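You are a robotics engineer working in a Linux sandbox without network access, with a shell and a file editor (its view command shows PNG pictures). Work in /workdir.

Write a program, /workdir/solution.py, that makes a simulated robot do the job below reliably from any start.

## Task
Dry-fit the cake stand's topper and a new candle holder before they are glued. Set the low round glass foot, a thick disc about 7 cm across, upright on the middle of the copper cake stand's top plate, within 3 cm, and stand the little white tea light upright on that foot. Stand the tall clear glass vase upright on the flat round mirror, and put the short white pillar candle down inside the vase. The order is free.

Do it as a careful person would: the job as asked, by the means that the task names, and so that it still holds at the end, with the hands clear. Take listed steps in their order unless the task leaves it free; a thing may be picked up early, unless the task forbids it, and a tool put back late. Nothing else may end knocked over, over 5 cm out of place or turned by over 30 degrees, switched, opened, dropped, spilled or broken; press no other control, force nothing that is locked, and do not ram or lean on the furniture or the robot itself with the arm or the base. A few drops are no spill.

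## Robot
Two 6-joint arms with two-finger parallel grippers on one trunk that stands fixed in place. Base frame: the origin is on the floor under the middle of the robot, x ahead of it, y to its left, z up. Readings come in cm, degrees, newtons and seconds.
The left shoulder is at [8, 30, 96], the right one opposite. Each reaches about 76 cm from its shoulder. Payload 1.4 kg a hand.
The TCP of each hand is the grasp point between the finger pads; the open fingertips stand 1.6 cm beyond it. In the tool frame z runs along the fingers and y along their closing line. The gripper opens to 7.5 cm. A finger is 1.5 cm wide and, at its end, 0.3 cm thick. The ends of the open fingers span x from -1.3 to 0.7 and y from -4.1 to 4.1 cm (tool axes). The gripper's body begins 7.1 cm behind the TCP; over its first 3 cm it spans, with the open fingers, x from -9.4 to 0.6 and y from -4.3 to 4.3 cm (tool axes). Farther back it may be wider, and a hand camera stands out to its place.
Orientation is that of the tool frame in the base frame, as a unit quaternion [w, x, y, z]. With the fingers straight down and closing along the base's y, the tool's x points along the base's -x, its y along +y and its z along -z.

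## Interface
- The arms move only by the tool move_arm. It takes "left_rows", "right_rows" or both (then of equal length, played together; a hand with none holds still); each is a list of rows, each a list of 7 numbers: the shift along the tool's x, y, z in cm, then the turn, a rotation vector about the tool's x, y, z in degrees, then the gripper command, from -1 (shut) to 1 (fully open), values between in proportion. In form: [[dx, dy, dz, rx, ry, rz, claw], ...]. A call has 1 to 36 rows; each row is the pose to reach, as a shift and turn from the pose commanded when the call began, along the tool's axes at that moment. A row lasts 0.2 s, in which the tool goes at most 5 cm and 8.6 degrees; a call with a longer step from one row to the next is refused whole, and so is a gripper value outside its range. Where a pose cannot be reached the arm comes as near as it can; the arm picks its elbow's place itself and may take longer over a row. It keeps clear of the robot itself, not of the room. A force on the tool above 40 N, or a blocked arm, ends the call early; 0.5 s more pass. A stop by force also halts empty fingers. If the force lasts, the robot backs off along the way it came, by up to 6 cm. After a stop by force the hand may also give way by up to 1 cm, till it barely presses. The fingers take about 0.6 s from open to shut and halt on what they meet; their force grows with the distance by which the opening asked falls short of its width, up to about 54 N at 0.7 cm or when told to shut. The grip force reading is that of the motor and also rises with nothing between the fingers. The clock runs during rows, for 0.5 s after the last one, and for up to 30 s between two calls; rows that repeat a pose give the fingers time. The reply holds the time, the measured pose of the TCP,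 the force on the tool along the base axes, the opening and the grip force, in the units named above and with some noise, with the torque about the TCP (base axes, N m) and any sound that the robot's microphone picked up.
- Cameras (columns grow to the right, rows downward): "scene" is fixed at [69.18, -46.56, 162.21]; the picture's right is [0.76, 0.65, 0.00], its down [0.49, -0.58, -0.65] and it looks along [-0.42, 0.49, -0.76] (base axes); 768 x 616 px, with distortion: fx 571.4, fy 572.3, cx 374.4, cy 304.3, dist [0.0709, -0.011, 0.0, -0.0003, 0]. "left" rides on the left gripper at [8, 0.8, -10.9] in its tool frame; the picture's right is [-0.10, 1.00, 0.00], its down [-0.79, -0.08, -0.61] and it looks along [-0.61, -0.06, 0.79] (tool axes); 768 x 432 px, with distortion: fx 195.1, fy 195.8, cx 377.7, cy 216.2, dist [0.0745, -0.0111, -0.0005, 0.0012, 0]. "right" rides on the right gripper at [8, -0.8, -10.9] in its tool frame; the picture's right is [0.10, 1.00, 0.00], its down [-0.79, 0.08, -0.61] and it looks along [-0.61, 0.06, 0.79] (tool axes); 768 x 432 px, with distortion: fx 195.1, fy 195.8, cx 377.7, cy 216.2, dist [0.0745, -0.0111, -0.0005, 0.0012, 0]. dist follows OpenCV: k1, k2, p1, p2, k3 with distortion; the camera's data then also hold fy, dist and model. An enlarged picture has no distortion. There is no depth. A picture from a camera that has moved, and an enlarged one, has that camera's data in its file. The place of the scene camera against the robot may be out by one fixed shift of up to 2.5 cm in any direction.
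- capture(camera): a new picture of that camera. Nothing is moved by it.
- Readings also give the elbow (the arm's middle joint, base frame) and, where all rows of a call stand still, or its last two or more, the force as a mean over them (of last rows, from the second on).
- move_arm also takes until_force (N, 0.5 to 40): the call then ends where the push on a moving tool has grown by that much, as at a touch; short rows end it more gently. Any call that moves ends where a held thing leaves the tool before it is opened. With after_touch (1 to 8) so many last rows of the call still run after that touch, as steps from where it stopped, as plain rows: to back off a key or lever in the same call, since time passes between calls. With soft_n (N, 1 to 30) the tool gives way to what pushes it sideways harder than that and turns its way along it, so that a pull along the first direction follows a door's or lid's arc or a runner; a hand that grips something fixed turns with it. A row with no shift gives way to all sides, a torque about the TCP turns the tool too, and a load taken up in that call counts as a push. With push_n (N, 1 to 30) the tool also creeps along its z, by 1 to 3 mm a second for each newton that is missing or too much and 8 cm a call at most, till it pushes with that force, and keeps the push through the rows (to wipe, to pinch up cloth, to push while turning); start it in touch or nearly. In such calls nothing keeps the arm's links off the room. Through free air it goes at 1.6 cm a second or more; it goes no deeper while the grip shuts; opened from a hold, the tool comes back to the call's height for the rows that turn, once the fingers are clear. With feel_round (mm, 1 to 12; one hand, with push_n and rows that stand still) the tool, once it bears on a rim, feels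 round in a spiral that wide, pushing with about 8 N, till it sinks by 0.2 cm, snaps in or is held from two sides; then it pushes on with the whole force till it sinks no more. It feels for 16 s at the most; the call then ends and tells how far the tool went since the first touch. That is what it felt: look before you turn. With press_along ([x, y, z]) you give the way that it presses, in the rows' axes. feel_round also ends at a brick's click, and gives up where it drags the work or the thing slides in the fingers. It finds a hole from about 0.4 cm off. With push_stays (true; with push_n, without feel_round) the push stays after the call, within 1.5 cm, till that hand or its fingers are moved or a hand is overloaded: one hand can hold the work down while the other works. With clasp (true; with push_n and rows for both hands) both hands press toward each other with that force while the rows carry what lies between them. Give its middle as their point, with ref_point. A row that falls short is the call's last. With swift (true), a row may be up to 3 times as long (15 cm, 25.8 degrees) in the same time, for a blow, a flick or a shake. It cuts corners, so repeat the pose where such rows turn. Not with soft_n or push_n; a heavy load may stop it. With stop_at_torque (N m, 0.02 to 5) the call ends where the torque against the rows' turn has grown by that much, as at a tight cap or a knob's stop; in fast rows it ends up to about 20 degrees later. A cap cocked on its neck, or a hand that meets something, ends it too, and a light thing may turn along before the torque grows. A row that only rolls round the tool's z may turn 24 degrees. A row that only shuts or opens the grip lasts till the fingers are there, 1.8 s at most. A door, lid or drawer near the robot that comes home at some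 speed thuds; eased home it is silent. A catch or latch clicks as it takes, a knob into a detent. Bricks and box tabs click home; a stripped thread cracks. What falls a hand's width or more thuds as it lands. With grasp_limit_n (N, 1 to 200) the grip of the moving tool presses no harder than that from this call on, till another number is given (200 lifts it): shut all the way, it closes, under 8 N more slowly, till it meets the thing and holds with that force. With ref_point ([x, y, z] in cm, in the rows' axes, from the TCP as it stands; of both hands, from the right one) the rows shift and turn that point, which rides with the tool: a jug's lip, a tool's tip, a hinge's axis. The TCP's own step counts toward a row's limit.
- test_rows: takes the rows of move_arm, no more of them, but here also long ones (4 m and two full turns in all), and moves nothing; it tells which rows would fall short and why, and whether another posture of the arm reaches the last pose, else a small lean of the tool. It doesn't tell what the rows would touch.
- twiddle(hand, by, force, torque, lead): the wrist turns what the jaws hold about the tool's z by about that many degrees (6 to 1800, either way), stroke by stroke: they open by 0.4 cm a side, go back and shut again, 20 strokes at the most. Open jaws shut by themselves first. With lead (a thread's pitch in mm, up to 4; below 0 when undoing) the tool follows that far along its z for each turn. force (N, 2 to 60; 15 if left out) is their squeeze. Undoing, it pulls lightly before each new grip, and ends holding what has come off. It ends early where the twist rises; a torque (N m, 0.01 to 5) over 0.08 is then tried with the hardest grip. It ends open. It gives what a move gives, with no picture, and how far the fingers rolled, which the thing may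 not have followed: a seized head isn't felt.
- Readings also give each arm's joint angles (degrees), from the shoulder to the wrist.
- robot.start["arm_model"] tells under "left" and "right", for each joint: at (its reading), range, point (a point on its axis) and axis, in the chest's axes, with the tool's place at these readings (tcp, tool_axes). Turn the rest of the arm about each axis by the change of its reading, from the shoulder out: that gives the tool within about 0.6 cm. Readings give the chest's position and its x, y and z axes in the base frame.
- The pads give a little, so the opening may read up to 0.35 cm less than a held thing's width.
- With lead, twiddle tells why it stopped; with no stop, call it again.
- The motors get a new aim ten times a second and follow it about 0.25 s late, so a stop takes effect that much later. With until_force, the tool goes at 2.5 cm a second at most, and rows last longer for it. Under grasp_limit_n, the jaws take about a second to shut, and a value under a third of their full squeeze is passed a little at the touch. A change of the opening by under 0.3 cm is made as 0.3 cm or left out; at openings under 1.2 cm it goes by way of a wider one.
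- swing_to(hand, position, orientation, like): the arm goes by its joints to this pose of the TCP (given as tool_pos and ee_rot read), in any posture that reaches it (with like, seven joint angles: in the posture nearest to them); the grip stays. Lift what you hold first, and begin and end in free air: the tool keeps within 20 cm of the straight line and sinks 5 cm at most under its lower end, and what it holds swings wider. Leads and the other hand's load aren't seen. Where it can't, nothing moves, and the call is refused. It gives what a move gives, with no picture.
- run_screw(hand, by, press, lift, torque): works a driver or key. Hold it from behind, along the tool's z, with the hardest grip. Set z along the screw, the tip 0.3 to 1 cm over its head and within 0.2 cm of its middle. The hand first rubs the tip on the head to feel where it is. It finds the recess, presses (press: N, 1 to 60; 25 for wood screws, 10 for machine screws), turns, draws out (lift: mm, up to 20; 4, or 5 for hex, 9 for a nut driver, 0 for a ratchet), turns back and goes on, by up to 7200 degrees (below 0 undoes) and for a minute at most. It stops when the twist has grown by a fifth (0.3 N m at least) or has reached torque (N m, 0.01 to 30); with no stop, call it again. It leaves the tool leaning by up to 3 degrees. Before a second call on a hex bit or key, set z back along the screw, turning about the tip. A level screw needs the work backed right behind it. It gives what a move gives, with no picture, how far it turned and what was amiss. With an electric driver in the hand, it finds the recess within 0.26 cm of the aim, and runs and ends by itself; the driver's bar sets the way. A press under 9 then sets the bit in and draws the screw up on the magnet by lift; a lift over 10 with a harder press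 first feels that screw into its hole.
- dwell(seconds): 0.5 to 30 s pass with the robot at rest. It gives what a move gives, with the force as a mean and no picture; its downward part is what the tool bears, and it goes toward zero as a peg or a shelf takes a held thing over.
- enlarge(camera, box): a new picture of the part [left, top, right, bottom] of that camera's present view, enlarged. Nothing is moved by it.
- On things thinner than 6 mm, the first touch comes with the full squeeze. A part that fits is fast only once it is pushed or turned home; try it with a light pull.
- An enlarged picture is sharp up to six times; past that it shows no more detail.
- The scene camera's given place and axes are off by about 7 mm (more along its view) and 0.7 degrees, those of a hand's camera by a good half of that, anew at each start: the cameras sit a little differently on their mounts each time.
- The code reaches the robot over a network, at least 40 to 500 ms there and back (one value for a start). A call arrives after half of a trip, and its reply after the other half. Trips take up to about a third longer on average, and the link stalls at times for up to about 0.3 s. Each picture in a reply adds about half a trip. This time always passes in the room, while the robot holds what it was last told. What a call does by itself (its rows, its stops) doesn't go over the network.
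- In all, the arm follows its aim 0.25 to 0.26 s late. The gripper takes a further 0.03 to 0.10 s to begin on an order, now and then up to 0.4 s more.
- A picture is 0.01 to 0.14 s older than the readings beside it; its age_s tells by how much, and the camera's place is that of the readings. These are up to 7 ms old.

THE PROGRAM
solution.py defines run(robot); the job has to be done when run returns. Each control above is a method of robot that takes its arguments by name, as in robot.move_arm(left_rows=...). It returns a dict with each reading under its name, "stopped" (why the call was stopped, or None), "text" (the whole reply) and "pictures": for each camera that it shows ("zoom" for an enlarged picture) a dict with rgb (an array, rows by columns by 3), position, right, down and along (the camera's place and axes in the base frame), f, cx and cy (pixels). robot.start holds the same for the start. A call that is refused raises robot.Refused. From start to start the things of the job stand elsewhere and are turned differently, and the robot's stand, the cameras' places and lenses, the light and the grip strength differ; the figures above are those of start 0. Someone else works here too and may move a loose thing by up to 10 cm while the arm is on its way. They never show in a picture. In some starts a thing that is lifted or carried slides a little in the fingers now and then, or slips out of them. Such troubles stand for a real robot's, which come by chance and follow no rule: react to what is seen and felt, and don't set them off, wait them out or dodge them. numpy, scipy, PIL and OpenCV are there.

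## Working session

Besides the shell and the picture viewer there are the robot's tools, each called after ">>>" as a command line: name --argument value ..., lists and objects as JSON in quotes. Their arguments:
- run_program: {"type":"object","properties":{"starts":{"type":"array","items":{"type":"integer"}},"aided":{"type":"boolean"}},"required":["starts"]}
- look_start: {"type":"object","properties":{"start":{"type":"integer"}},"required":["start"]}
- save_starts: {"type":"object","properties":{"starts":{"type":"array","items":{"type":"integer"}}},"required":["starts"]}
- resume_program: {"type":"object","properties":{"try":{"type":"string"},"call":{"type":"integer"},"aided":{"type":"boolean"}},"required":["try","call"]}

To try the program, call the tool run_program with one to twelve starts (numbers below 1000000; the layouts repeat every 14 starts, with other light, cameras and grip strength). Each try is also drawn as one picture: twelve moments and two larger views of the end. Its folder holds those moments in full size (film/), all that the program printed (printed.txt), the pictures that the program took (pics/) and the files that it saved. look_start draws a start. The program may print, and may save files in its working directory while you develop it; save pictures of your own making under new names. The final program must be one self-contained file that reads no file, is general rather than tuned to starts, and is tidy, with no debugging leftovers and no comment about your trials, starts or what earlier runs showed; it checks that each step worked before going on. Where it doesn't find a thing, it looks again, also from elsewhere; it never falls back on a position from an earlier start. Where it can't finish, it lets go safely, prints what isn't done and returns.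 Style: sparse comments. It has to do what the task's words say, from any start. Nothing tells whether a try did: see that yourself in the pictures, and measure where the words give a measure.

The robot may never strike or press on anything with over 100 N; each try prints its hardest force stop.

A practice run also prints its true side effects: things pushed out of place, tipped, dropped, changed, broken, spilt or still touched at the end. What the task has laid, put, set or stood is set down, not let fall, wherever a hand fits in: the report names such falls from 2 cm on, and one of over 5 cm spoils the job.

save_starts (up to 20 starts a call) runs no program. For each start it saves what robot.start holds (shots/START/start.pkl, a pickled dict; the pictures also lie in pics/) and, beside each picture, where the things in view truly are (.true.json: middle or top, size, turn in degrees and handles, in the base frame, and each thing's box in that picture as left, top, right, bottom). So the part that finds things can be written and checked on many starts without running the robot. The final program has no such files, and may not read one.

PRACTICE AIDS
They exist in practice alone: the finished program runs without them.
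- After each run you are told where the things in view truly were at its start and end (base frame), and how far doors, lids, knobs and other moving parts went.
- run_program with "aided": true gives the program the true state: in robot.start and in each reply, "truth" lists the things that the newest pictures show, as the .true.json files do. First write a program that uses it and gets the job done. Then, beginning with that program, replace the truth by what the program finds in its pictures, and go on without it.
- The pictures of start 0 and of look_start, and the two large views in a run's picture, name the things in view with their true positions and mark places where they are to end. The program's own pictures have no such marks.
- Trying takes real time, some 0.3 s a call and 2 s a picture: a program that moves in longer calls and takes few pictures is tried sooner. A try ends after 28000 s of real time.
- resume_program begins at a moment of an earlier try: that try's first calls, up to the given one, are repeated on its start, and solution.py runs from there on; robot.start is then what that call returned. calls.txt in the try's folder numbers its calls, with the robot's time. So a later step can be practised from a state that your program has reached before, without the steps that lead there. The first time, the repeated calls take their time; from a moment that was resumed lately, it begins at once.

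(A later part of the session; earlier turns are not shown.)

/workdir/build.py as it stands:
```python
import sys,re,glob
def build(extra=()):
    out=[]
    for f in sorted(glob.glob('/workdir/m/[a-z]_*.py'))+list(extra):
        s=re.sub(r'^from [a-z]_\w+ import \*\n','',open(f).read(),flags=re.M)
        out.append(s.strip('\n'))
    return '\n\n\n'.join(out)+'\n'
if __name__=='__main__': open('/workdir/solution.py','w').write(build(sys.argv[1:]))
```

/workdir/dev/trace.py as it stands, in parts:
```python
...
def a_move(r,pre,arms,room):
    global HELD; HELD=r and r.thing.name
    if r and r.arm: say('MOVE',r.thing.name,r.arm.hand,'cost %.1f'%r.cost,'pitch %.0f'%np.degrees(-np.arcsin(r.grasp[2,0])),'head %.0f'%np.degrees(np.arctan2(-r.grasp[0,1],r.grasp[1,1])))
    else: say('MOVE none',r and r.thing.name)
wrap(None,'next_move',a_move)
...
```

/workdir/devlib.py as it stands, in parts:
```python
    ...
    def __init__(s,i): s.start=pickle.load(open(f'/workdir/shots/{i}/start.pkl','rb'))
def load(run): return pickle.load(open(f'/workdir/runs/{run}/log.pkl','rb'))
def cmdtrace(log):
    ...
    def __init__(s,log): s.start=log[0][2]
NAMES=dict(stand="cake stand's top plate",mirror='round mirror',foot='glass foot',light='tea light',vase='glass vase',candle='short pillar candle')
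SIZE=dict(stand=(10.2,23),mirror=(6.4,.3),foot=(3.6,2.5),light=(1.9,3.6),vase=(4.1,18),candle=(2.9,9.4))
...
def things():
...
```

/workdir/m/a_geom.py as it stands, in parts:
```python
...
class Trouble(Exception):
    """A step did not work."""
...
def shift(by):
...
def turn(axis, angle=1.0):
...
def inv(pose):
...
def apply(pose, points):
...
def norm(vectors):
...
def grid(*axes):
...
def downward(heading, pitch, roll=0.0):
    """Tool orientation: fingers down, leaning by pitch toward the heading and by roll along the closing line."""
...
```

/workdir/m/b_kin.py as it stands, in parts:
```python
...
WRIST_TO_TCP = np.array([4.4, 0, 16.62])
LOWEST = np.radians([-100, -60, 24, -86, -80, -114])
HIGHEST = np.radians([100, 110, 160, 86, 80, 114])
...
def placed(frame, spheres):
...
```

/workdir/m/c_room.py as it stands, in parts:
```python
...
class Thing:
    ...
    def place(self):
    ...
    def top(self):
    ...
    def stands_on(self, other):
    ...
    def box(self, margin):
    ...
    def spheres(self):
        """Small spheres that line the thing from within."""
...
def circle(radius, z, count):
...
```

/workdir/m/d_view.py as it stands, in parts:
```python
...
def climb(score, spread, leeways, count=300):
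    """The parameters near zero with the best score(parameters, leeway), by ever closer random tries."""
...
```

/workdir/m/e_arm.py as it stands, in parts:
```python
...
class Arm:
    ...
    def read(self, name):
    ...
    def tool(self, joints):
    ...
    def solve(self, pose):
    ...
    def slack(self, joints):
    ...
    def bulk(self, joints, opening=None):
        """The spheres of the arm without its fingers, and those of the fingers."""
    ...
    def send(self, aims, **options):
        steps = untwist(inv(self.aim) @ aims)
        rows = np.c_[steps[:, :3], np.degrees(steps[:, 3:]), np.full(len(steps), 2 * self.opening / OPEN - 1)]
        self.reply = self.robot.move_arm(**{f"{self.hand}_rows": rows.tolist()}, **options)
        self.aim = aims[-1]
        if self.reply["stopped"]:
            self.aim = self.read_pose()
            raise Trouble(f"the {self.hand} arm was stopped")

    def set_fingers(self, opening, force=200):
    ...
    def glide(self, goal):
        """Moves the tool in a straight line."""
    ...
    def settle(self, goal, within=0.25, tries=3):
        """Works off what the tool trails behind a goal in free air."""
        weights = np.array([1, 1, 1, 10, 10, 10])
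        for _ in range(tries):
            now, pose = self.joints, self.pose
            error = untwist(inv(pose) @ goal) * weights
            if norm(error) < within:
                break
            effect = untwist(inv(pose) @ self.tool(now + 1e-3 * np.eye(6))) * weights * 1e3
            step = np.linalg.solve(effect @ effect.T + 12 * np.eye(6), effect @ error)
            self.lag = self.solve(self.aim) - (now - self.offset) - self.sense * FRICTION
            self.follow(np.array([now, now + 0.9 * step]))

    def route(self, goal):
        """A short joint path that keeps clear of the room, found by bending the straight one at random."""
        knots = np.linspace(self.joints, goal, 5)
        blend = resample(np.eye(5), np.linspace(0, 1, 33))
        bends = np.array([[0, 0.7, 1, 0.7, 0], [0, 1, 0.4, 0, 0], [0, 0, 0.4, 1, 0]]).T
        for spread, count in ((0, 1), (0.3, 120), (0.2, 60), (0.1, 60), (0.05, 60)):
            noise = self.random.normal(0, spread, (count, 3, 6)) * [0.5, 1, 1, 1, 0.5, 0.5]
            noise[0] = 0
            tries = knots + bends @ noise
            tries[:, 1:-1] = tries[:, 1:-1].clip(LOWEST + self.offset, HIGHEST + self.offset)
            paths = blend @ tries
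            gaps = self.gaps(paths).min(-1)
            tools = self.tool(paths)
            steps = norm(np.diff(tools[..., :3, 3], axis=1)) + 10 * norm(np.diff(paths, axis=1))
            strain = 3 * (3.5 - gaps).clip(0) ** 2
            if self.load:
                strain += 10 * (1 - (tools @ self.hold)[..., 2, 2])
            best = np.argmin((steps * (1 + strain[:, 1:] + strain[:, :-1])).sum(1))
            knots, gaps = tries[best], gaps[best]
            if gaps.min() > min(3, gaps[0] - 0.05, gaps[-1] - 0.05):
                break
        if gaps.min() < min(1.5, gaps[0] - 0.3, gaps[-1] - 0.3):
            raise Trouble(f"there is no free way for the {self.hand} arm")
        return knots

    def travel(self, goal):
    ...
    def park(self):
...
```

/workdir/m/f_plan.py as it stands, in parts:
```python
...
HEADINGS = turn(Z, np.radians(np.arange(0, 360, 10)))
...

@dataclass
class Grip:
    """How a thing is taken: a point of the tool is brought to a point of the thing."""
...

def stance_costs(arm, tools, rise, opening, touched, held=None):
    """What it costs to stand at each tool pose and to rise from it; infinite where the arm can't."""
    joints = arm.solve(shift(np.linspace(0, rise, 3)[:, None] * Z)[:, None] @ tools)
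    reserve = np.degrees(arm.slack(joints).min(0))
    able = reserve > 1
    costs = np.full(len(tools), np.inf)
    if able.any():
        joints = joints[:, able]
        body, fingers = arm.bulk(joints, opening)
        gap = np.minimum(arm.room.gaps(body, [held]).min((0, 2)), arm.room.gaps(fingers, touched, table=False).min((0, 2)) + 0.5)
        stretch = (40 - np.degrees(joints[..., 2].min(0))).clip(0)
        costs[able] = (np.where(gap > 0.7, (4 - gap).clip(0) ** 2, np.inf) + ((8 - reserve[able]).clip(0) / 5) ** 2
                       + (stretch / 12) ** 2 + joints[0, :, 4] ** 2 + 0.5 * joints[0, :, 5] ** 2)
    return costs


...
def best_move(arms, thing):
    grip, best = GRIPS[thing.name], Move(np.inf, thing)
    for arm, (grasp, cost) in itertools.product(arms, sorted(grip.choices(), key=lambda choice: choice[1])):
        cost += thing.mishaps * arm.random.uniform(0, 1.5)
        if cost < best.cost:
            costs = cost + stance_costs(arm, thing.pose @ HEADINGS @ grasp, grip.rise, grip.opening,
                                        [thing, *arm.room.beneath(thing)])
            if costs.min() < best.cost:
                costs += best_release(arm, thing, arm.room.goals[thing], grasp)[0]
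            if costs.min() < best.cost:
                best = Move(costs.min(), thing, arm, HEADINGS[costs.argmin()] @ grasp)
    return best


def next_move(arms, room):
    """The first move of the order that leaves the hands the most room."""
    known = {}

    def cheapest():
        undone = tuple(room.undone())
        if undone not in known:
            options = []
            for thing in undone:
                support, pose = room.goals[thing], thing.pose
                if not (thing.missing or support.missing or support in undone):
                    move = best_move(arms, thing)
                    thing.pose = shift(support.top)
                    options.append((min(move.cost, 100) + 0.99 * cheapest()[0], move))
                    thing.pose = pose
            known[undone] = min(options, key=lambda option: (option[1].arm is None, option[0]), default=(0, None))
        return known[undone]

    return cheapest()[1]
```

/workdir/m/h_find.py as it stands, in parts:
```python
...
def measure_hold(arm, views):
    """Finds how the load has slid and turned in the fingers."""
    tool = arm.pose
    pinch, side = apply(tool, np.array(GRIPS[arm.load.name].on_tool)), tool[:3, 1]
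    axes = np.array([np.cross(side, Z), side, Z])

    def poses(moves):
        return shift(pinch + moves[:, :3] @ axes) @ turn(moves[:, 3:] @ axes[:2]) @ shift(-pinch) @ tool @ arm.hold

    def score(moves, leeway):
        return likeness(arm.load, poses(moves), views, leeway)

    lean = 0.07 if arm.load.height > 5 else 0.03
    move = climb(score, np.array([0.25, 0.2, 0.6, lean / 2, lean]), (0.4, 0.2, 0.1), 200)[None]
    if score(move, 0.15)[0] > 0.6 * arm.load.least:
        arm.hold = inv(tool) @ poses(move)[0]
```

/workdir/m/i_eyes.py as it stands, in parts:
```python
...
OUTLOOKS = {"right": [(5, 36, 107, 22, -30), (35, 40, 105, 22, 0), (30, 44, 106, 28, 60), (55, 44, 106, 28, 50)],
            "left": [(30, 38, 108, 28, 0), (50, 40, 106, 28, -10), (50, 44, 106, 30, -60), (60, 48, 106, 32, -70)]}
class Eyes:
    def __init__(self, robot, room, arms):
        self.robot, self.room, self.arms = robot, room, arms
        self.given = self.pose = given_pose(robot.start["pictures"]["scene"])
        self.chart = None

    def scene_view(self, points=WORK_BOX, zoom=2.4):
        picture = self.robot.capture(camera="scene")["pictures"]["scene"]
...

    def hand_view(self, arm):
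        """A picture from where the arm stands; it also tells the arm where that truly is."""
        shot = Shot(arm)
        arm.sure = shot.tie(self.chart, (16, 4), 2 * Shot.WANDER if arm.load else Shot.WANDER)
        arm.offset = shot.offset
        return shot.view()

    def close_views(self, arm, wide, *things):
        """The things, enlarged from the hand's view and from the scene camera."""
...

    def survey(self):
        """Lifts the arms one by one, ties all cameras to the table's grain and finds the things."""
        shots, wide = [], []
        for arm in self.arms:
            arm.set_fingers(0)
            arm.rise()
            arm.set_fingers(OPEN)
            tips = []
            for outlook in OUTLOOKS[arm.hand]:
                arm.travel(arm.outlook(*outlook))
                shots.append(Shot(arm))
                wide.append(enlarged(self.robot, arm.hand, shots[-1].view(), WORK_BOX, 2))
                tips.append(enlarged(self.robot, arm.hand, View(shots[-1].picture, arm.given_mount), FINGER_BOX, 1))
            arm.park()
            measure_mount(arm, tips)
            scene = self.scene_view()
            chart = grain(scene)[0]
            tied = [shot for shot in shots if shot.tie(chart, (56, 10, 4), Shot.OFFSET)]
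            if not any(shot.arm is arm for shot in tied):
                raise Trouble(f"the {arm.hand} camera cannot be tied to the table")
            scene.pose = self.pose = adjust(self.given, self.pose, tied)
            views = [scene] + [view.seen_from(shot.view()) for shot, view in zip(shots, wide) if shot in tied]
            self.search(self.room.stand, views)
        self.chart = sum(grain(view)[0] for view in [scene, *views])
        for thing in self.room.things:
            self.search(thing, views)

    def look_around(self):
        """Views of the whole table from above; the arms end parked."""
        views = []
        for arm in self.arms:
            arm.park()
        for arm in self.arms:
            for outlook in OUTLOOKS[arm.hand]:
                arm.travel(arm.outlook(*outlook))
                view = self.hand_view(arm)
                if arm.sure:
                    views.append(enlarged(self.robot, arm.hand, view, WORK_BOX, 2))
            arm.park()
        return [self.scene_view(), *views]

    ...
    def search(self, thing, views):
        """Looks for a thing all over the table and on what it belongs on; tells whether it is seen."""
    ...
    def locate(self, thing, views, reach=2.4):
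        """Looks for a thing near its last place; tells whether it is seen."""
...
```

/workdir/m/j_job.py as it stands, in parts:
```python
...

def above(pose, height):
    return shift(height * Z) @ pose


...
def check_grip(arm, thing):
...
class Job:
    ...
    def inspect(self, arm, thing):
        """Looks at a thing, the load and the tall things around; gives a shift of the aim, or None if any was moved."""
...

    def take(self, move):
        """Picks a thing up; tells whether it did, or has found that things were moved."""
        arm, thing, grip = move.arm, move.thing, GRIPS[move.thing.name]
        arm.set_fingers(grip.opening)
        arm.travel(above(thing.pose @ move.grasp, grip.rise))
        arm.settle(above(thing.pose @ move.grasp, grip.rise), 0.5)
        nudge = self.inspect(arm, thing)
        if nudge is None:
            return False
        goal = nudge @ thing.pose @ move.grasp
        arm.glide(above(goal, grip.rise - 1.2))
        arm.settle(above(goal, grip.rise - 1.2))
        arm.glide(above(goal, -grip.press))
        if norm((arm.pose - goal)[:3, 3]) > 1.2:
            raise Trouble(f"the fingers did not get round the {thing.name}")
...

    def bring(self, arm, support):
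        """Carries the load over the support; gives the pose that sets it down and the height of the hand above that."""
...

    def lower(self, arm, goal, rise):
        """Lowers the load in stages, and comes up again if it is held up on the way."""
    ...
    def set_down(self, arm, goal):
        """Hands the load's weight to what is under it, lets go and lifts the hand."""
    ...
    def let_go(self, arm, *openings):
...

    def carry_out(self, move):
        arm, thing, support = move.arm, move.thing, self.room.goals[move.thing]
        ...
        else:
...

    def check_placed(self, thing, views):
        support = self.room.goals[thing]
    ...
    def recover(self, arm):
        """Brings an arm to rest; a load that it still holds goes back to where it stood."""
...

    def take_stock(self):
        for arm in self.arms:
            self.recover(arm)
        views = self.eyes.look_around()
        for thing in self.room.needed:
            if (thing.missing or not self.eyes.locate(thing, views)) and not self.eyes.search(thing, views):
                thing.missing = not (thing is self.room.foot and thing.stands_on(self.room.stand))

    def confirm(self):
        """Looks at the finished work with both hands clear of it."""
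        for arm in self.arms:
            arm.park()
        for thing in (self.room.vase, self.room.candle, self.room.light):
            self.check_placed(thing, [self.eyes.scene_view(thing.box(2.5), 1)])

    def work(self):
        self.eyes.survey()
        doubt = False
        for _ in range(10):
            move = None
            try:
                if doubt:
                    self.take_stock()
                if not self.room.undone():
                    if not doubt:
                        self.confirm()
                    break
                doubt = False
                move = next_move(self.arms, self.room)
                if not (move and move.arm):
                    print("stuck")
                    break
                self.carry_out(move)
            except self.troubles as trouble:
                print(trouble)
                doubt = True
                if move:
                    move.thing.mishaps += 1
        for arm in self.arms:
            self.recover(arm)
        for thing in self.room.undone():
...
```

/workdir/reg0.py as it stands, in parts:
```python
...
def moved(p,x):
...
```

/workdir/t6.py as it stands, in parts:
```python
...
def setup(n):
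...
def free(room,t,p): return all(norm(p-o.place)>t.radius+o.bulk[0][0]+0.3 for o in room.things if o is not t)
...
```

```bash
cd /workdir && cat > /tmp/a.py <<'E'
from devlib import *
import glob
for run in sorted(glob.glob('runs/0[12]*')):
    try: log,_=pickle.load(open(run+'/log.pkl','rb'))
    except Exception as e: continue
    last={}; out=[]; gw=False
    for i,(n,k,r) in enumerate(log):
        if 'left_grip_force' in r: gw=max(r['left_grip_force'],r['right_grip_force'])>3
        for x in r.get('truth',[]):
            p=x.get('centre')
            if p is None or x['name'] not in ('glass foot','tea light','glass vase','short pillar candle'): continue
            if x['name'] in last and np.linalg.norm(np.subtract(p,last[x['name']][0]))>2 and not gw and not last[x['name']][1] and abs(p[2]-last[x['name']][0][2])<.5: out.append((i,x['name'],last[x['name']][0][:2],p[:2]))
            last[x['name']]=(p,gw)
    if len(log)>100: print(run[5:],out[:3],end='; ')
E
PYTHONPATH=. python3 /tmp/a.py | cut -c1-2500
```

```text
012_start0 []; 012_start1 [(101, 'tea light', [36.2, 2.5], [29.5, 7.0])]; 012_start3 [(84, 'short pillar candle', [58.7, 2.1], [62.5, 8.1])]; 012_start4 []; 012_start5 []; 012_start6 []; 012_start7 []; 014_start10 []; 014_start12 []; 014_start13 [(87, 'short pillar candle', [65.5, 2.8], [68.1, 9.7])]; 014_start2 []; 014_start8 [(82, 'short pillar candle', [62.2, -1.4], [63.8, 5.4])]; 015_start2 [(83, 'glass foot', [54.5, 6.9], [54.7, 14.6])]; 019_start11 []; 019_start2 []; 022_start11 []; 022_start2 []; 023_start0 []; 023_start1 []; 023_start3 []; 023_start4 []; 024_start10 []; 024_start12 [(205, 'short pillar candle', [58.7, 2.1], [59.9, 7.2])]; 024_start13 []; 024_start5 []; 024_start6 []; 024_start7 []; 024_start8 [(84, 'glass foot', [59.9, 12.1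], [60.1, 19.4])]; 
```

```bash
cd /workdir && ls dev src; grep -il boss dev/* src/* runs/*/solution.py runs/*/printed.txt 2>/dev/null | head; for r in runs/01[5-8]*; do echo "== $r"; head -c 900 $r/printed.txt; done
```

```text
dev:
raw.py
rec.py
s1.py
s2.py
trace.py

src:
dev.py
e1.py
e2.py
e3.py
e4.py
e5.py
e6.py
e7.py
e8.py
i_clutter.py
== runs/015_start2
the fingers do not hold the glass foot
== runs/016_start2
(0, 0, -0.3) g 0.6 [-0.02  0.   -0.41] w 5.95 0.1 F [4.2, -2.0, 0.0] [([54.7, 14.6, 77.2], 0)] 
(0, 0, -0.3) g 0.6 [ 0.    0.   -0.43] w 5.95 0.1 F [-3.5, 1.7, 2.0] [([54.7, 14.6, 77.2], 0)] 
(0, 0, -0.3) g 0.6 [ 0.03 -0.03 -0.47] w 5.95 0.0 F [-5.0, 1.9, 1.2] [([54.7, 14.6, 77.2], 0)] 
(0, 0, -0.3) g 0.6 [ 0.17 -0.09 -0.63] w 5.95 0.7 F [6.4, -2.5, 3.5] [([54.7, 14.6, 77.2], 0)] 
(0, 0, -0.3) g 0.6 [ 0.19 -0.05 -0.68] w 5.96 0.4 F [6.9, -1.9, 5.7] [([54.7, 14.6, 77.2], 0)] 
(0, 0, -0.3) g 0.6 [ 0.17 -0.04 -0.7 ] w 5.96 0.5 F [6.2, -2.5, 5.6] [([54.7, 14.6, 77.2], 0)] 
(0, 0, 0) g -1 [ 0.5  -0.14 -0.12] w 4.05 57.3 F [-3.5, 2.6, 5.3] [([55.3, 14.9, 77.2], 0)] 
(0, 0, 3) g -1 [ 0.14 -0.31  0.63] w 0.0 27.6 F [2.8, -1.5, 0.6] [([55.4, 15.2, 77.2], 0)] stopped in row 3 (left hand): the held thing left the tool; the commanded pose is now the measured one
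(0, 0, 2) g -1 [-0.09 -0.27  2.15] w == runs/017_start2
(0.7, 0, 0) g 0.6 [ 0.12  0.49 -0.05] w 5.95 0.1 F [-4.3, 1.6, 0.0] [([54.7, 14.6, 77.2], 0)] 
(0, 0, -0.5) g 0.6 [ 0.32  0.44 -0.27] w 5.95 0.1 F [-1.7, 0.1, 0.5] [([54.7, 14.6, 77.2], 0)] 
(0, 0, -0.5) g 0.6 [ 0.41  0.43 -0.52] w 5.95 0.1 F [-2.9, 0.3, 2.3] [([54.7, 14.6, 77.2], 0)] 
(0, 0, 0) g -1 [0.42 0.38 0.08] w 4.23 14.3 F [-1.8, -0.2, 2.0] [([54.8, 14.6, 77.2], 0)] stopped in row 1 (left hand): the held thing left the tool; the commanded pose is now the measured one
(0, 0, 0) g -1 [0.42 0.31 0.13] w 4.2 12.5 F [-0.4, -0.2, 0.1] [([54.8, 14.6, 77.2], 0)] 
(0, 0, 3) g -1 [-0.04  0.43  2.08] w 4.19 11.8 F [-1.5, 1.3, -2.8] [([54.4, 14.8, 79.0], 2)] 
(0, 0, 2) g -1 [0.27 0.29 5.1 ] w 4.19 11.9 F [-12.3, 4.1, -2.4] [([55.1, 14.8, 81.9], 1)] 
(0, 0, 0) g -1 [0.3  0.31 5.11] w 4.14 21.0 F [-3.1, 0.1, -1.0] [([55.1, 14.8, 81.9], 2)] 
(0, 0, 0) g -1 [0.3  0.32 5.1 ] w 4.14 20.9 F [-2.1, == runs/018_start2
(0.7, 0, 0) g 0.6 [ 0.12  0.49 -0.05] w 5.95 0.1 F [-4.3, 1.6, 0.0] [([54.7, 14.6, 77.2], 0)] 
(0, 0, -0.3) g 0.6 [ 0.19  0.48 -0.22] w 5.95 0.1 F [-4.2, 1.4, 1.7] [([54.7, 14.6, 77.2], 0)] 
(0, 0, 0) g -1 [0.37 0.44 0.16] w 4.21 6.0 F [-6.6, 1.3, 2.2] [([54.7, 14.6, 77.2], 0)] 
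(0, 0, 0) g 0.3 [ 0.45  0.47 -0.18] w 4.96 3.2 F [3.2, -0.9, 2.4] [([54.8, 14.6, 77.2], 0)] 
W 3
(0, 0, 0) g -0.19999999999999996 [0.23 0.57 0.69] w 3.01 0.2 F [2.8, -0.6, -0.3] [([54.3, 14.9, 77.2], 0)] 
(0, 0, -2.4) g -0.19999999999999996 [0.3  0.67 0.41] w 3.0 0.0 F [7.0, -2.8, 7.6] [([54.3, 14.9, 77.2], 0)] 
W 4.6
(0, 0, 0) g 0.22666666666666657 [0.21 0.62 0.97] w 4.61 0.1 F [-6.7, 1.2, -0.5] [([54.3, 14.9, 77.2], 0)] 
(0, 0, -2.6999999999999997) g 0.22666666666666657 [0.42 0.56 0.38] w 4.62 0.6 F [8.0, -3.5, 9.3] [([54.3, 14.9, 77.2], 0)] 
W 5.0
(0, 0, 0) g 0.33333333333333326 [0.28 0.6  1.27] w 5.01 0.0 F [
```

```bash
cd /workdir && cut -c1-200 runs/017_start2/printed.txt | tail -8; cut -c1-200 runs/018_start2/printed.txt | tail -14; cat > t9.py <<'E'
from t6 import *
def orients(pitches,rolls): return np.array([downward(0,np.radians(p),np.radians(r)) for p in pitches for r in rolls])
def pick(arms,t,on_tool,on_thing,opening,rise,O,touch=True,off=np.zeros(3)):
    tools=(shift(t.place+off)@HEADINGS[:,None]@shift(on_thing)@O@shift(np.negative(on_tool))).reshape(-1,4,4)
    return np.array([stance_costs(arm,tools,rise,opening,[t]*touch+[arm.room.mirror]) for arm in arms])
P=range(-30,46,15)
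rng=np.random.default_rng(0); name=sys.argv[1]; tot=[]
for n in map(int,sys.argv[2:]):
    room,arms=setup(n); t=getattr(room,name); p0=t.place.copy()
    room.vase.pose=shift(room.mirror.top); room.candle.pose=shift(room.vase.top)
    if t is room.light: room.foot.pose=shift(room.stand.top)
    res=[]
    for a in np.radians(np.arange(0,360,15)):
        p=p0+7*np.array([np.cos(a),np.sin(a),0]); t.pose=shift(p)
        if not free(room,t,p): continue
        if best_move(arms,t).cost<np.inf: res.append([1]*5); continue
        r=[0]
        if name=='foot':
            r+=[pick(arms,t,(0.3,0,1.6),(0,0,1.7),5.3,2,orients(range(-30,46,10),[-8,0,8])).min()<np.inf, pick(arms,t,(0,0,1.6),(0,0,2.45),0,2,orients(P,[-30,-15,0,15,30])).min()<np.inf]
        else: r+=[pick(arms,t,(0,0,1.3),(0,0,.9),5.3,3,orients(range(-30,46,10),[-15,0,15])).min()<np.inf,0]
        ok=0
        for b in np.radians(np.arange(0,360,30)):
            d=np.array([np.cos(b),np.sin(b),0]); t.pose=shift(p)
            c=pick(arms,t,(0,0,1.6),(0,0,.8),0,3,orients(P,[-30,-15,0,15,30]),False,-d*(t.radius+1.2))
            if c.min()==np.inf: continue
            for L in (3,6,9):
                if not free(room,t,p+L*d): break
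                t.pose=shift(p+L*d)
                if best_move(arms,t).cost<np.inf and (c+pick(arms,t,(0,0,1.6),(0,0,.8),0,3,orients(P,[-30,-15,0,15,30]),True,-d*(t.radius+.5))).min()<np.inf: ok=1; break
            if ok: break
        r+=[ok,ok or r[1]]; res.append(r)
    print(n,len(res),np.mean(res,0)); tot+=res
print(np.mean(tot,0))
E
(time python3 t9.py foot 0 1 3 5 6 7 8 9 11 12 13 > o1) 2>&1 | grep real & python3 t9.py light 0 1 3 12 13 > o2; wait; cat o1 o2
```

```text
(0, 0, 0) g -1 [0.42 0.38 0.08] w 4.23 14.3 F [-1.8, -0.2, 2.0] [([54.8, 14.6, 77.2], 0)] stopped in row 1 (left hand): the held thing left the tool; the commanded pose is now the measured one
(0, 0, 0) g -1 [0.42 0.31 0.13] w 4.2 12.5 F [-0.4, -0.2, 0.1] [([54.8, 14.6, 77.2], 0)] 
(0, 0, 3) g -1 [-0.04  0.43  2.08] w 4.19 11.8 F [-1.5, 1.3, -2.8] [([54.4, 14.8, 79.0], 2)] 
(0, 0, 2) g -1 [0.27 0.29 5.1 ] w 4.19 11.9 F [-12.3, 4.1, -2.4] [([55.1, 14.8, 81.9], 1)] 
(0, 0, 0) g -1 [0.3  0.31 5.11] w 4.14 21.0 F [-3.1, 0.1, -1.0] [([55.1, 14.8, 81.9], 2)] 
(0, 0, 0) g -1 [0.3  0.32 5.1 ] w 4.14 20.9 F [-2.1, 0.4, -1.0] [([55.1, 14.8, 81.9], 2)] 
(0, 0, 0) g -1 [0.27 0.29 5.1 ] w 4.12 55.5 F [-6.5, 2.9, -1.6] [([55.1, 14.8, 81.9], 2)] 
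(0, 0, 0) g -1 [0.27 0.29 5.1 ] w 4.12 55.1 F [-6.8, 2.2, -1.0] [([55.1, 14.8, 81.9], 2)] 
W 6.6
(0, 0, 0) g 0.76 [0.23 0.79 0.75] w 6.61 0.1 F [-1.7, 1.2, -0.1] [([54.3, 14.9, 77.2], 0)] 
(0, 0, -3.6999999999999997) g 0.76 [ 0.29  0.84 -1.1 ] w 6.66 2.9 F [4.4, -1.5, 5.4] [([54.4, 14.9, 77.2], 0)] 
W 7.0
(0, 0, 0) g 0.8666666666666667 [ 0.31  0.85 -1.05] w 7.06 0.1 F [-0.6, -0.6, 0.1] [([54.4, 14.9, 77.2], 0)] 
(0, 0, -3.9) g 0.8666666666666667 [ 0.4   0.89 -1.91] w 7.07 5.4 F [0.5, -0.6, 10.2] [([54.4, 14.9, 77.2], 0)] 
W 7.5
(0, 0, 0) g 1.0 [ 0.19  0.95 -1.12] w 7.5 0.1 F [-4.6, 2.8, -0.8] [([53.9, 15.0, 77.2], 0)] 
(0, 0, -4.15) g 1.0 [ 0.26  0.97 -2.07] w 7.46 0.0 F [4.6, -2.9, 11.6] [([54.1, 14.9, 77.2], 0)] 
(0, 0, -0.8) g 1.0 [ 0.26  0.97 -2.11] w 7.46 0.0 F [-0.3, -0.5, 11.9] [([54.1, 14.9, 77.2], 0)] 
(0, 0, 0) g -1 [ 0.37  0.91 -2.14] w 7.04 16.6 F [-6.3, 2.1, 10.4] [([54.3, 14.8, 77.2], 0)] 
(0, 0, 0) g -1 [ 0.37  0.91 -2.15] w 7.04 16.7 F [-6.9, 2.1, 10.6] [([54.3, 14.8, 77.2], 0)] 
(0, 0, 4) g -1 [ 0.45  0.85 -1.37] w 7.04 16.0 F [-2.0, 1.8, -0.1] [([54.5, 14.7, 77.8], 0)] 
(0, 0, 0) g -1 [ 0.44  0.82 -1.42] w 6.99 55.7 F [-8.2, 4.0, 0.2] [([54.5, 14.7, 77.8], 0)] 
real	1m19.382s
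0 24 [0.75 0.96 0.96 0.79 0.96]
1 24 [0.71 0.83 0.96 0.79 0.83]
3 24 [0.67 0.79 0.83 0.67 0.79]
5 24 [0.33 0.54 0.83 0.46 0.54]
6 24 [0.62 0.79 1.   0.75 0.83]
7 24 [0.29 0.5  0.71 0.38 0.5 ]
8 20 [0.25 0.5  0.8  0.4  0.55]
9 19 [0.63 0.89 1.   0.74 0.89]
11 24 [0.75 1.   1.   0.88 1.  ]
12 24 [0.71 0.83 1.   0.79 0.83]
13 24 [0.25 0.62 0.88 0.42 0.62]
[0.55 0.75 0.91 0.64 0.76]
0 18 [0.72 1.   0.72 1.   1.  ]
1 17 [0.65 1.   0.65 1.   1.  ]
3 17 [0.76 1.   0.76 1.   1.  ]
12 17 [0.65 1.   0.65 1.   1.  ]
13 18 [0.78 1.   0.78 1.   1.  ]
[0.71 1.   0.71 1.   1.  ]
```

```bash
cd /workdir && for t in vase 'pillar candle' 'tea light'; do echo -n "$t: "; grep -h "sight $t n 16 views 1" runs/02[34]*/trace.txt | sed -E 's/.*fit ([0-9.]+).*/\1/' | tr '\n' ' '; echo; done; for t in vase 'pillar candle' 'tea light' 'glass foot' 'cake stand' mirror; do echo -n "$t two views: "; grep -h "sight $t n 16 views 2" runs/02[34]*/trace.txt | sed -E 's/.*fit ([0-9.]+).*/\1/' | sort -n | tr '\n' ' '; echo; done; cat t4.py
```

```text
vase: 0.28 0.29 0.29 0.31 0.31 
pillar candle: 0.34 0.36 0.34 0.47 0.34 
tea light: 0.47 0.49 0.52 0.52 0.44 
vase two views: 0.19 0.21 0.22 0.25 0.25 0.26 0.27 0.27 0.28 0.28 0.28 0.28 0.28 0.28 0.29 0.30 0.31 0.32 0.33 0.33 0.34 
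pillar candle two views: 0.13 0.31 0.31 0.32 0.33 0.33 0.35 0.37 0.44 0.44 0.45 0.46 0.48 0.49 0.50 0.51 0.59 
tea light two views: 0.39 0.42 0.42 0.43 0.43 0.44 0.45 0.45 0.46 0.46 0.48 0.53 
glass foot two views: 0.07 0.33 0.33 0.34 0.34 0.34 0.34 0.36 0.37 0.37 0.39 0.39 0.40 0.40 0.42 0.45 0.46 0.47 0.47 0.51 0.51 
cake stand two views: 0.16 0.16 0.17 0.18 0.21 0.22 
mirror two views: 0.64 0.68 0.68 0.69 0.72 0.78 0.79 
from devlib import *
from i_eyes import *
room=Room(); by={t.name:t for t in room.things}
for run in sys.argv[1:]:
  log,notes=load(run); out=[]
  m=[k for i,t,k in notes if t=='sight' and k['thing']=='mirror'][0]; off=m['place']-m['truth'][0]
  for i,t,k in notes:
    if t=='sight' and len(k['views'])<3 and k['n']==7 and k['truth'][0] is not None:
        th=by[k['thing']]; P=k['truth'][0]+off; P[2]=np.round(P[2],1)-(0.08 if 97<P[2]<101 else 0)
        f=list(sightings(th,[unpack(v) for v in k['views']],patch(P+[.5,.4,0],2.4)))
        good=max([x for x in f if norm(x[1]-P)<1.1],key=lambda x:x[0],default=(0,P)); bad=max([x[0] for x in f if norm(x[1]-P)>=1.1],default=0)
        out.append(f'{i}{th.name[-5:]} {good[0]:.2f}/{bad:.2f}')
  print(run,', '.join(out),flush=True)
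```

```bash
cd /workdir && python3 - <<'E'
import re
def sub(f,a,b):
    s=open(f).read(); assert s.count(a)==1,(f,a,s.count(a)); open(f,'w').write(s.replace(a,b))
f='m/e_arm.py'
sub(f,'''        if self.reply["stopped"]:
''','''        if self.reply["stopped"] or "out of reach" in self.reply["text"]:
''')
sub(f,'''            if norm(error) < within:
                break
''','''            if norm(error) < within:
                break
            if norm(error) > 6:
                raise Trouble(f"the {self.hand} arm has not arrived")
''')
sub(f,'''        """A short joint path that keeps clear of the room, found by bending the straight one at random."""
''','''        """A short joint path, found by bending the straight one, clear of the room and of the first joint's axis."""
''')
sub(f,'''tries[:, 1:-1].clip(LOWEST + self.offset, HIGHEST + self.offset)
            paths = blend @ tries
            gaps = self.gaps(paths).min(-1)
            tools = self.tool(paths)
''','''tries[:, 1:-1].clip(LOWEST + self.offset + 0.03, HIGHEST + self.offset - 0.03)
            paths = blend @ tries
            tools = self.tool(paths)
            gaps = np.minimum(self.gaps(paths).min(-1), norm((apply(tools, -WRIST_TO_TCP[None])[..., 0, :] - self.base)[..., :2]) - 10)
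''')
sub(f,'''            if gaps.min() > min(3, gaps[0] - 0.05, gaps[-1] - 0.05):
''','''            if not spread and gaps.min() > min(3, gaps[0] - 0.05, gaps[-1] - 0.05):
''')
f='m/h_find.py'
sub(f,'''    lean = 0.07 if arm.load.height > 5 else 0.03
    move = climb(score, np.array([0.25, 0.2, 0.6, lean / 2, lean]), (0.4, 0.2, 0.1), 200)[None]
''','''    sink, lean = (0.6, 0.07) if arm.load.height > 5 else (0.25, 0.03)
    move = climb(score, np.array([0.25, 0.2, sink, lean / 2, lean]), (0.4, 0.2, 0.1), 200)[None]
''')
f='m/f_plan.py'
s=open(f).read()
s=s[:s.index('@dataclass\nclass Move')]+'''BY_TOP = Grip((0, 0, 1.6), [], 10, 0, (), 0, 3, press=0.8)
FROM_BEHIND = Grip((0, 0, 1.6), [], 10, 0, (), 0, 3)
LEANS = grid(np.arange(-30, 46, 15), np.arange(-60, 61, 15)).reshape(-1, 2)


@dataclass
class Move:
    cost: float
    thing: Thing
    arm: Arm = None
    grip: Grip = None
    grasp: np.ndarray = None        # the tool in the thing's frame
    slide: np.ndarray = None        # the way along the table, if the thing is not to be lifted


'''+s[s.index('def stance_costs'):s.index('def next_move')].replace("thing, arm, HEADINGS[costs.argmin()] @ grasp)","thing, arm, grip, HEADINGS[costs.argmin()] @ grasp)")+'''def best_slide(arms, thing):
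    """How the shut fingertips bring a hemmed-in thing to where it can be gripped."""
    room, start, best = arms[0].room, thing.pose, Move(np.inf, thing)
    grip = BY_TOP if thing.seat == thing.height else FROM_BEHIND
    tips = (HEADINGS[:, None] @ downward(0, *np.radians(LEANS.T)) @ shift(np.negative(grip.on_tool))).reshape(-1, 4, 4)
    leaning = np.tile(norm((LEANS - [grip.best_pitch, 0]) / 30) ** 2, len(HEADINGS))
    for length, way in itertools.product((4, 7, 10), HEADINGS[::3, :3, 0]):
        steps = shift(np.linspace(0, length, 4)[:, None] * way)
        gaps = room.gaps(placed(steps @ start, thing.spheres()), [thing], table=False).min(1)
        thing.pose = steps[-1] @ start
        cost = length / 3 + best_move(arms, thing).cost if gaps.min() >= min(gaps[0], 1) else np.inf
        thing.pose = start
        grasps = shift(thing.height * Z if grip is BY_TOP else 0.9 * Z - (thing.radius + 1.2) * way) @ tips
        for arm in arms:
            costs = cost + leaning
            for k, step in enumerate(steps):
                left = costs < best.cost
                touched = [thing, room.mirror] if k or grip is BY_TOP else []
                costs[left] += stance_costs(arm, step @ start @ grasps[left], grip.rise, 0, touched) / 2 if left.any() else 0
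            if costs.min() < best.cost:
                best = Move(costs.min(), thing, arm, grip, grasps[costs.argmin()], length * way)
    return best


def next_move(arms, room):
    """The first move of the order that leaves the hands the most room; things are slid only where no order will do."""
    known = {}

    def cheapest(sliding):
        undone = tuple(room.undone())
        if (undone, sliding) not in known:
            options = []
            for thing in undone:
                support, pose = room.goals[thing], thing.pose
                if not (thing.missing or support.missing or support in undone):
                    move = best_move(arms, thing)
                    if sliding and not move.arm:
                        move = best_slide(arms, thing)
                    thing.pose = shift(support.top)
                    options.append((min(move.cost, 1000) + 0.99 * cheapest(sliding)[0], move))
                    thing.pose = pose
            known[undone, sliding] = min(options, key=lambda option: (not option[1].arm, option[0]), default=(0, None))
        return known[undone, sliding]

    return cheapest(sliding=cheapest(sliding=False)[0] > 500)[1]
'''
s=s.replace("}\n\n\nBY_TOP","}\nBY_TOP")
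open(f,'w').write(s)
E
cat > t9.py <<'E'
from t6 import *
name=sys.argv[1]; tot=[]
for n in map(int,sys.argv[2:]):
    room,arms=setup(n); t=getattr(room,name); p0=t.place.copy()
    room.vase.pose=shift(room.mirror.top); room.candle.pose=shift(room.vase.top)
    if t is room.light: room.foot.pose=shift(room.stand.top)
    out=[]; t0=time.process_time(); k=0
    for a in np.arange(0,360,20):
        p=p0+7*np.array([np.cos(np.radians(a)),np.sin(np.radians(a)),0]); t.pose=shift(p)
        if not free(room,t,p): continue
        if best_move(arms,t).cost<np.inf: tot.append(1); continue
        m=best_slide(arms,t); tot.append(m.arm is not None); k+=1
        out.append(f'{a}:'+(f'{m.cost:.0f}{m.arm.hand[0]}{norm(m.slide):.0f}/{np.degrees(np.arccos(-m.grasp[2,2])):.0f}' if m.arm else 'X'))
    print(n,*out,'%.1fs'%((time.process_time()-t0)/max(k,1)),flush=True)
print(np.mean(tot,0))
E
python3 t9.py foot 1 5 7 8 13 > o1 2>&1 & (python3 t9.py light 0 1 3 12;python3 t9.py foot 3 6) > o2 2>&1; wait; cat o1 o2
```

```text
1 100:21l10/15 120:X 140:X 160:30r7/47 180:18r7/33 200:9r7/45 1.8s
5 0:30l7/33 20:28l7/33 40:27l7/33 60:23l4/21 80:44l10/33 100:X 120:X 140:X 160:X 180:X 200:18r7/30 320:19r4/47 340:25r4/52 1.0s
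7 0:35l4/47 20:X 40:29l10/33 60:27l7/33 80:30l10/21 100:X 120:X 140:X 160:X 180:36l7/47 200:12l4/33 340:18l7/47 0.7s
8 0:X 40:X 80:22l10/33 100:23l10/33 120:X 140:X 160:X 180:X 200:25r4/41 320:27r4/47 340:X 0.9s
13 0:30l7/33 20:28l7/33 40:27l7/33 60:24l4/21 80:X 100:X 120:X 140:X 160:X 180:27r4/33 200:18r7/30 220:14r4/33 320:19r4/41 340:28r4/47 1.0s
0.7272727272727273
0 40:18r10/21 60:23l7/52 80:25l7/52 3.3s
1 40:15r10/21 60:31r10/52 80:31l10/60 100:22l7/47 3.0s
3 40:18r10/45 60:24r10/15 80:20l7/52 3.2s
12 40:17r10/21 60:24r10/15 80:25l7/52 100:23l7/47 3.0s
1.0
3 80:17l4/15 100:X 120:X 140:X 160:X 180:19r7/30 1.6s
6 60:12r4/47 80:24r4/52 100:26r7/47 120:X 140:34r4/45 160:20r10/30 200:10r7/21 1.8s
0.8611111111111112
```

```bash
cd /workdir && cat > t10.py <<'E'
from t6 import *
import f_plan
def clearance(arms,t,leans,rise,offs,step=10):
    H=turn(Z,np.radians(np.arange(0,360,step)))
    tips=(H[:,None]@downward(0,*np.radians(leans.T))@shift([0,0,-1.6])).reshape(-1,4,4); best=(-9,)
    for arm in arms:
      for off in offs:
        T=shift(t.top+off)@tips
        q=arm.solve(shift(np.linspace(0,rise,2)[:,None]*Z)[:,None]@T); ok=np.degrees(arm.slack(q).min(0))>1
        if not ok.any(): continue
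        b,f=arm.bulk(q[:,ok],0); g=np.minimum(arm.room.gaps(b).min((0,2)),arm.room.gaps(f,[t],False).min((0,2))+.5); k=np.flatnonzero(ok)[g.argmax()]
        if g.max()>best[0]: best=(g.max(),arm.hand[0],*leans[k%len(leans)],k//len(leans)*step)
    return '%4.1f%s'%best[:2]+str([int(x) for x in best[2:]])
fine=grid(np.arange(-30,61,7.5),np.arange(-75,76,7.5)).reshape(-1,2)
for n,a in [(1,120),(1,140),(5,100),(5,120),(5,160),(7,100),(7,140),(8,0),(8,40),(8,120),(8,160),(13,80),(13,100),(3,100),(3,140)]:
    room,arms=setup(n); t=room.foot; room.vase.pose=shift(room.mirror.top); room.candle.pose=shift(room.vase.top)
    t.pose=shift(t.place+7*np.array([np.cos(np.radians(a)),np.sin(np.radians(a)),0]))
    print(n,a,t.place[:2],'d %.1f'%norm(t.place-room.stand.place),clearance(arms,t,LEANS,3,[0]),clearance(arms,t,LEANS,1.5,[0]),clearance(arms,t,fine,1.5,[0]),clearance(arms,t,LEANS,1.5,circle(1.5,0,8)),flush=True)
E
python3 t10.py
```

```text
1 120 [51.6  19.56] d 13.3  0.2l[15, 15, 40]  0.7l[0, 0, 320]  1.1l[0, -7, 330]  1.6l[0, 0, 310]
1 140 [49.74 18.  ] d 11.7  0.8r[30, 45, 30]  0.8r[30, 45, 30]  1.0r[52, 30, 70]  1.6r[45, 30, 60]
5 100 [57.38 17.29] d 15.5  0.6l[15, 0, 280]  1.5l[45, -60, 340]  1.5l[45, -60, 340]  1.5l[45, -60, 340]
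5 120 [55.1  16.46] d 13.2 -0.0l[45, -60, 330]  0.5l[45, -60, 330]  0.9l[37, -67, 340]  1.4l[45, -60, 330]
5 160 [52.02 12.79] d 10.9  0.9r[15, 45, 10]  0.9r[15, 45, 10]  1.1r[52, 22, 70]  1.4r[15, 45, 10]
7 100 [62.18 26.09] d 16.8  0.5l[-30, 15, 260]  0.9l[-15, 30, 290]  1.0l[37, 15, 40]  1.5l[30, 0, 50]
7 140 [58.04 23.7 ] d 13.2  1.1l[45, 45, 30]  1.1l[45, 45, 30]  1.1l[45, 45, 30]  1.5l[45, 60, 20]
8 0 [66.9 12.1] d 25.4  1.7r[45, -45, 70]  1.7r[45, -45, 70]  1.7r[45, -45, 70]  1.7l[30, 15, 290]
8 40 [65.26 16.6 ] d 23.4  0.8l[30, 15, 320]  0.8l[30, 15, 320]  1.5l[7, 22, 280]  1.5l[15, 15, 290]
8 120 [56.4  18.16] d 14.6  0.4l[45, -60, 330]  1.2l[45, -60, 340]  1.2l[45, -60, 340]  1.7l[45, -60, 330]
8 160 [53.32 14.49] d 11.7  0.8r[30, 45, 30]  0.8r[30, 45, 30]  0.8r[30, 45, 30]  1.0r[45, 30, 50]
13 80 [59.82 16.89] d 17.9  1.1l[30, 0, 310]  1.1l[30, 0, 310]  1.9l[15, 7, 270]  2.0l[0, 15, 270]
13 100 [57.38 16.89] d 15.5  0.5l[15, 0, 280]  1.3l[45, -60, 340]  1.3l[45, -60, 340]  1.5l[45, -60, 340]
3 100 [51.78 19.89] d 13.5  0.3l[0, 0, 310]  0.8l[0, 0, 320]  1.1l[0, -7, 330]  1.6l[0, 0, 310]
3 140 [47.64 17.5 ] d 9.7  0.4r[30, 45, 40]  0.5r[-30, 30, 310]  1.0r[-22, 37, 320]  1.5r[0, 45, 0]
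```

```bash
cd /workdir && sed -i 's/grasps = shift(thing.height \* Z if grip is BY_TOP else/grasps = shift(thing.height * Z + 1.2 * way if grip is BY_TOP else/; s/BY_TOP = Grip((0, 0, 1.6), \[\], 10, 0, (), 0, 3, press=0.8)/BY_TOP = Grip((0, 0, 1.6), [], 10, 0, (), 0, 1.8, press=0.8)/' m/f_plan.py && sed -i 's/for length, way in itertools.product((4, 7, 10), HEADINGS\[::3, :3, 0\])/for length, way in itertools.product((4, 7, 10, 13), HEADINGS[::2, :3, 0])/' m/f_plan.py; python3 t9.py foot 1 5 7 8 > o1 2>&1 & python3 t9.py foot 13 3 6 > o2 2>&1; wait; cat o1 o2
```

```text
1 100:14l4/15 120:26r7/52 140:X 160:15r10/33 180:13r7/45 200:8r7/45 3.1s
5 0:28l13/33 20:29l7/33 40:27l7/21 60:21l4/21 80:21l13/33 100:28l13/69 120:30l13/69 140:X 160:X 180:22r7/33 200:17r4/33 320:15r10/45 340:22r4/47 1.9s
7 0:19l10/47 20:25l7/33 40:28l7/45 60:21l10/21 80:17l13/21 100:X 120:X 140:X 160:X 180:21l4/33 200:9l4/33 340:15l10/45 1.4s
8 0:32l10/33 40:32l4/33 80:17l13/33 100:15l13/33 120:20l13/52 140:29l13/69 160:X 180:26r10/45 200:20r7/33 320:20r4/47 340:27l13/33 1.7s
0.8857142857142857
13 0:27l13/33 20:29l7/33 40:28l7/33 60:21l4/21 80:21l13/33 100:28l13/69 120:31l13/69 140:X 160:X 180:22r7/33 200:17r4/33 220:11r4/33 320:16r4/45 340:20r4/47 1.9s
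3 80:13l4/15 100:33l13/69 120:X 140:X 160:16r10/33 180:18r7/30 2.9s
6 60:9r4/41 80:11r7/45 100:16r10/33 120:20r10/33 140:25r4/33 160:20r4/30 200:12r7/21 3.2s
0.9259259259259259
```

```bash
cd /workdir && python3 - <<'E'
def sub(f,a,b):
    s=open(f).read(); assert s.count(a)==1,(f,a,s.count(a)); open(f,'w').write(s.replace(a,b))
f='m/j_job.py'
s=open(f).read()
a,b=s.index('    def take(self, move):'),s.index('    def bring(self')
s=s[:a]+'''    def reach_for(self, move):
        """Brings the fingers to a thing; gives its pose as the hand sees it, or None if things were moved."""
        arm, thing, grip = move.arm, move.thing, move.grip
        arm.set_fingers(grip.opening)
        arm.travel(above(thing.pose @ move.grasp, grip.rise))
        arm.settle(above(thing.pose @ move.grasp, grip.rise), 0.5)
        nudge = self.inspect(arm, thing)
        if nudge is None:
            return None
        goal = nudge @ thing.pose @ move.grasp
        arm.glide(above(goal, 0.73 * grip.rise))
        arm.settle(above(goal, 0.73 * grip.rise))
        arm.glide(above(goal, -grip.press))
        if not grip.press and norm((arm.pose - goal)[:3, 3]) < 1.7:
            arm.settle(goal, tries=2)
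        if norm((arm.pose - goal)[:3, 3]) > 1.1:
            raise Trouble(f"the fingers did not get to the {thing.name}")
        return nudge @ thing.pose

    def slide(self, move, pose):
        arm, thing = move.arm, move.thing
        thing.pose = shift(move.slide) @ thing.pose
        arm.glide(above(shift(move.slide) @ pose @ move.grasp, -move.grip.press))
        arm.lag = np.zeros(6)
        arm.glide(above(arm.pose, move.grip.rise + 1))
        if not self.eyes.locate(thing, self.eyes.close_views(arm, self.eyes.hand_view(arm), thing), 4):
            raise Trouble(f"the {thing.name} has not slid along")

    def take(self, move, pose):
        arm, thing = move.arm, move.thing
        hold = inv(arm.pose) @ pose
        arm.set_fingers(0, move.grip.force)
        check_grip(arm, thing)
        hold[1, 3] = inv(move.grasp)[1, 3]
        arm.load, arm.hold, self.origin = thing, hold, thing.pose
        lifted = above(arm.pose, 3)
        arm.glide(lifted)
        arm.settle(lifted, 0.5)
        check_grip(arm, thing)

'''+s[b:]
a,b=s.index('    def carry_out(self'),s.index('    def check_placed(')
s=s[:a]+'''    def deliver(self, arm):
        thing, support = arm.load, self.room.goals[arm.load]
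        goal, rise = self.bring(arm, support)
        self.lower(arm, goal, rise)
        if support.mouth:
            self.let_go(arm, arm.read("grip_width") + 0.85, 4.8)
        else:
            self.set_down(arm, goal)
        thing.pose[2, 3] = support.top[2]
        self.check_placed(thing, self.eyes.close_views(arm, self.eyes.hand_view(arm), thing))

    def carry_out(self, move):
        for other in self.arms:
            if other is not move.arm:
                other.park()
        pose = self.reach_for(move)
        if pose is not None and move.slide is not None:
            self.slide(move, pose)
        elif pose is not None:
            self.take(move, pose)
            self.deliver(move.arm)

'''+s[b:]
a=s.index('    def take_stock(self')
s=s[:a]+'''    def take_stock(self):
        """Finds all things anew, with the arms out of the way."""
        room, eyes = self.room, self.eyes
        if eyes.chart is None:
            return eyes.survey()
        for arm in self.arms:
            self.recover(arm)
        views = eyes.look_around()
        for thing in room.things:
            if thing.missing or not (eyes.locate(thing, views) or eyes.locate(thing, eyes.scene_close(thing))):
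                # Glare can hide the clear foot on the copper plate.
                if not eyes.search(thing, views) and not (thing is room.foot and thing.stands_on(room.stand)):
                    thing.missing = True

    def confirm(self):
        """Looks at the finished work with both hands clear of it."""
        for arm in self.arms:
            arm.park()
        for thing in (self.room.vase, self.room.candle, self.room.light):
            self.check_placed(thing, self.eyes.scene_close(thing))

    def advance(self):
        """Makes the next move."""
        move = next_move(self.arms, self.room)
        if not move:
            raise Trouble("not seen: " + ", ".join(thing.name for thing in self.room.needed if thing.missing))
        try:
            if not move.arm:
                raise Trouble(f"no hand has room to get at the {move.thing.name}")
            self.carry_out(move)
        except self.troubles:
            move.thing.mishaps += 1
            raise

    def work(self):
        for _ in range(ATTEMPTS):
            try:
                self.take_stock()
                if self.room.undone():
                    for _ in range(MOVES):
                        if self.room.undone():
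                            self.advance()
                    self.confirm()
                break
            except self.troubles as trouble:
                print(trouble)
        for arm in self.arms:
            try:
                self.recover(arm)
            except self.troubles as trouble:
                print(trouble)
        for thing in self.room.undone():
            print(f"not done: the {thing.name} is not seen on the {self.room.goals[thing].name}")


def run(robot):
    Job(robot).work()
'''
s=s.replace("def above(pose","ATTEMPTS = 8\nMOVES = 10\n\n\ndef above(pose")
open(f,'w').write(s)
f='m/i_eyes.py'
sub(f,'''    def hand_view(self, arm):''','''    def scene_close(self, thing):
        return [self.scene_view(thing.box(2.5), 1)]

    def hand_view(self, arm):''')
sub(f,'''        """Views of the whole table from above; the arms end parked."""
        views = []
        for arm in self.arms:
            arm.park()
        for arm in self.arms:
            for outlook in OUTLOOKS[arm.hand]:
                arm.travel(arm.outlook(*outlook))
''','''        """Views of the whole table from above, from other places each time; the arms end parked."""
        views = []
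        self.rounds += 1
        for arm in self.arms:
            for pose in self.outlooks(arm):
                arm.travel(pose)
''')
sub(f,'''    def survey(self):
        """Lifts the arms one by one, ties all cameras to the table's grain and finds the things."""
        shots, wide = [], []
''','''    def outlooks(self, arm):
        """Poses to look from; after the first round they stray a little."""
        for usual in OUTLOOKS[arm.hand]:
            strayed = arm.outlook(*(usual + np.clip(self.rounds - 1, 0, 2) * arm.random.uniform(-1, 1, 5) * [3, 1.5, 0, 2, 10]))
            joints = arm.solve(strayed)
            yield strayed if arm.slack(joints) > 0.03 and arm.gaps(joints).min() > 3 else arm.outlook(*usual)

    def survey(self):
        """Lifts the arms one by one, ties all cameras to the table's grain and finds the things."""
        shots, wide = [], []
        self.rounds += 1
''')
sub(f,'''            for outlook in OUTLOOKS[arm.hand]:
                arm.travel(arm.outlook(*outlook))
''','''            for pose in self.outlooks(arm):
                arm.travel(pose)
''')
sub(f,'''        self.chart = None
''','''        self.chart = None
        self.rounds = 0
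''')
E
cat > dev/force.py <<'E'
_bm=best_move; FORCE={}
def best_move(arms,thing):
    if thing.name in('glass foot','tea light'):
        p=FORCE.setdefault(thing.name,thing.place.copy())
        if norm(thing.place-p)<2.5: return Move(np.inf,thing)
    return _bm(arms,thing)
E
python3 - <<'E'
s=open('/workdir/dev/trace.py').read()
s=s.replace("""r.grasp[1,1])))
    else""","""r.grasp[1,1])),'' if r.slide is None else f'SLIDE {r.slide} lean {np.degrees(np.arccos(-r.grasp[2,2])):.0f}')
    else""")
open('/workdir/dev/trace.py','w').write(s)
E
python3 build.py dev/force.py dev/rec.py dev/trace.py && python3 -c "import solution"
```

```text
(no output)
```

```bash
cd /workdir && python3 - <<'E'
f='m/j_job.py'
s=open(f).read()
a,b=s.index('        for thing in room.things:\n            if thing.missing or not'),s.index('    def confirm(')
s=s[:a]+'''        for thing in room.things:
            lost = thing.missing or thing in room.needed and not (
                eyes.locate(thing, views) or eyes.locate(thing, eyes.scene_close(thing)))
            # Glare can hide the clear foot on the copper plate.
            if lost and not eyes.search(thing, views) and not (thing is room.foot and thing.stands_on(room.stand)):
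                thing.missing = True

'''+s[b:]
a,b=s.index('    def work(self'),s.index('        for arm in self.arms:\n            try:')
s=s[:a]+'''    def attempt(self):
        self.take_stock()
        if any(thing.missing for thing in self.room.things):
            self.take_stock()
        for moves in range(MOVES):
            if not self.room.undone():
                return self.confirm() if moves else None
            self.advance()
        raise Trouble("the things do not stay in place")

    def work(self):
        for _ in range(ATTEMPTS):
            try:
                self.attempt()
                break
            except self.troubles as trouble:
                print(trouble)
'''+s[b:]
open(f,'w').write(s)
E
python3 build.py dev/force.py dev/rec.py dev/trace.py && python3 -c "import solution"
```

```text
(no output)
```

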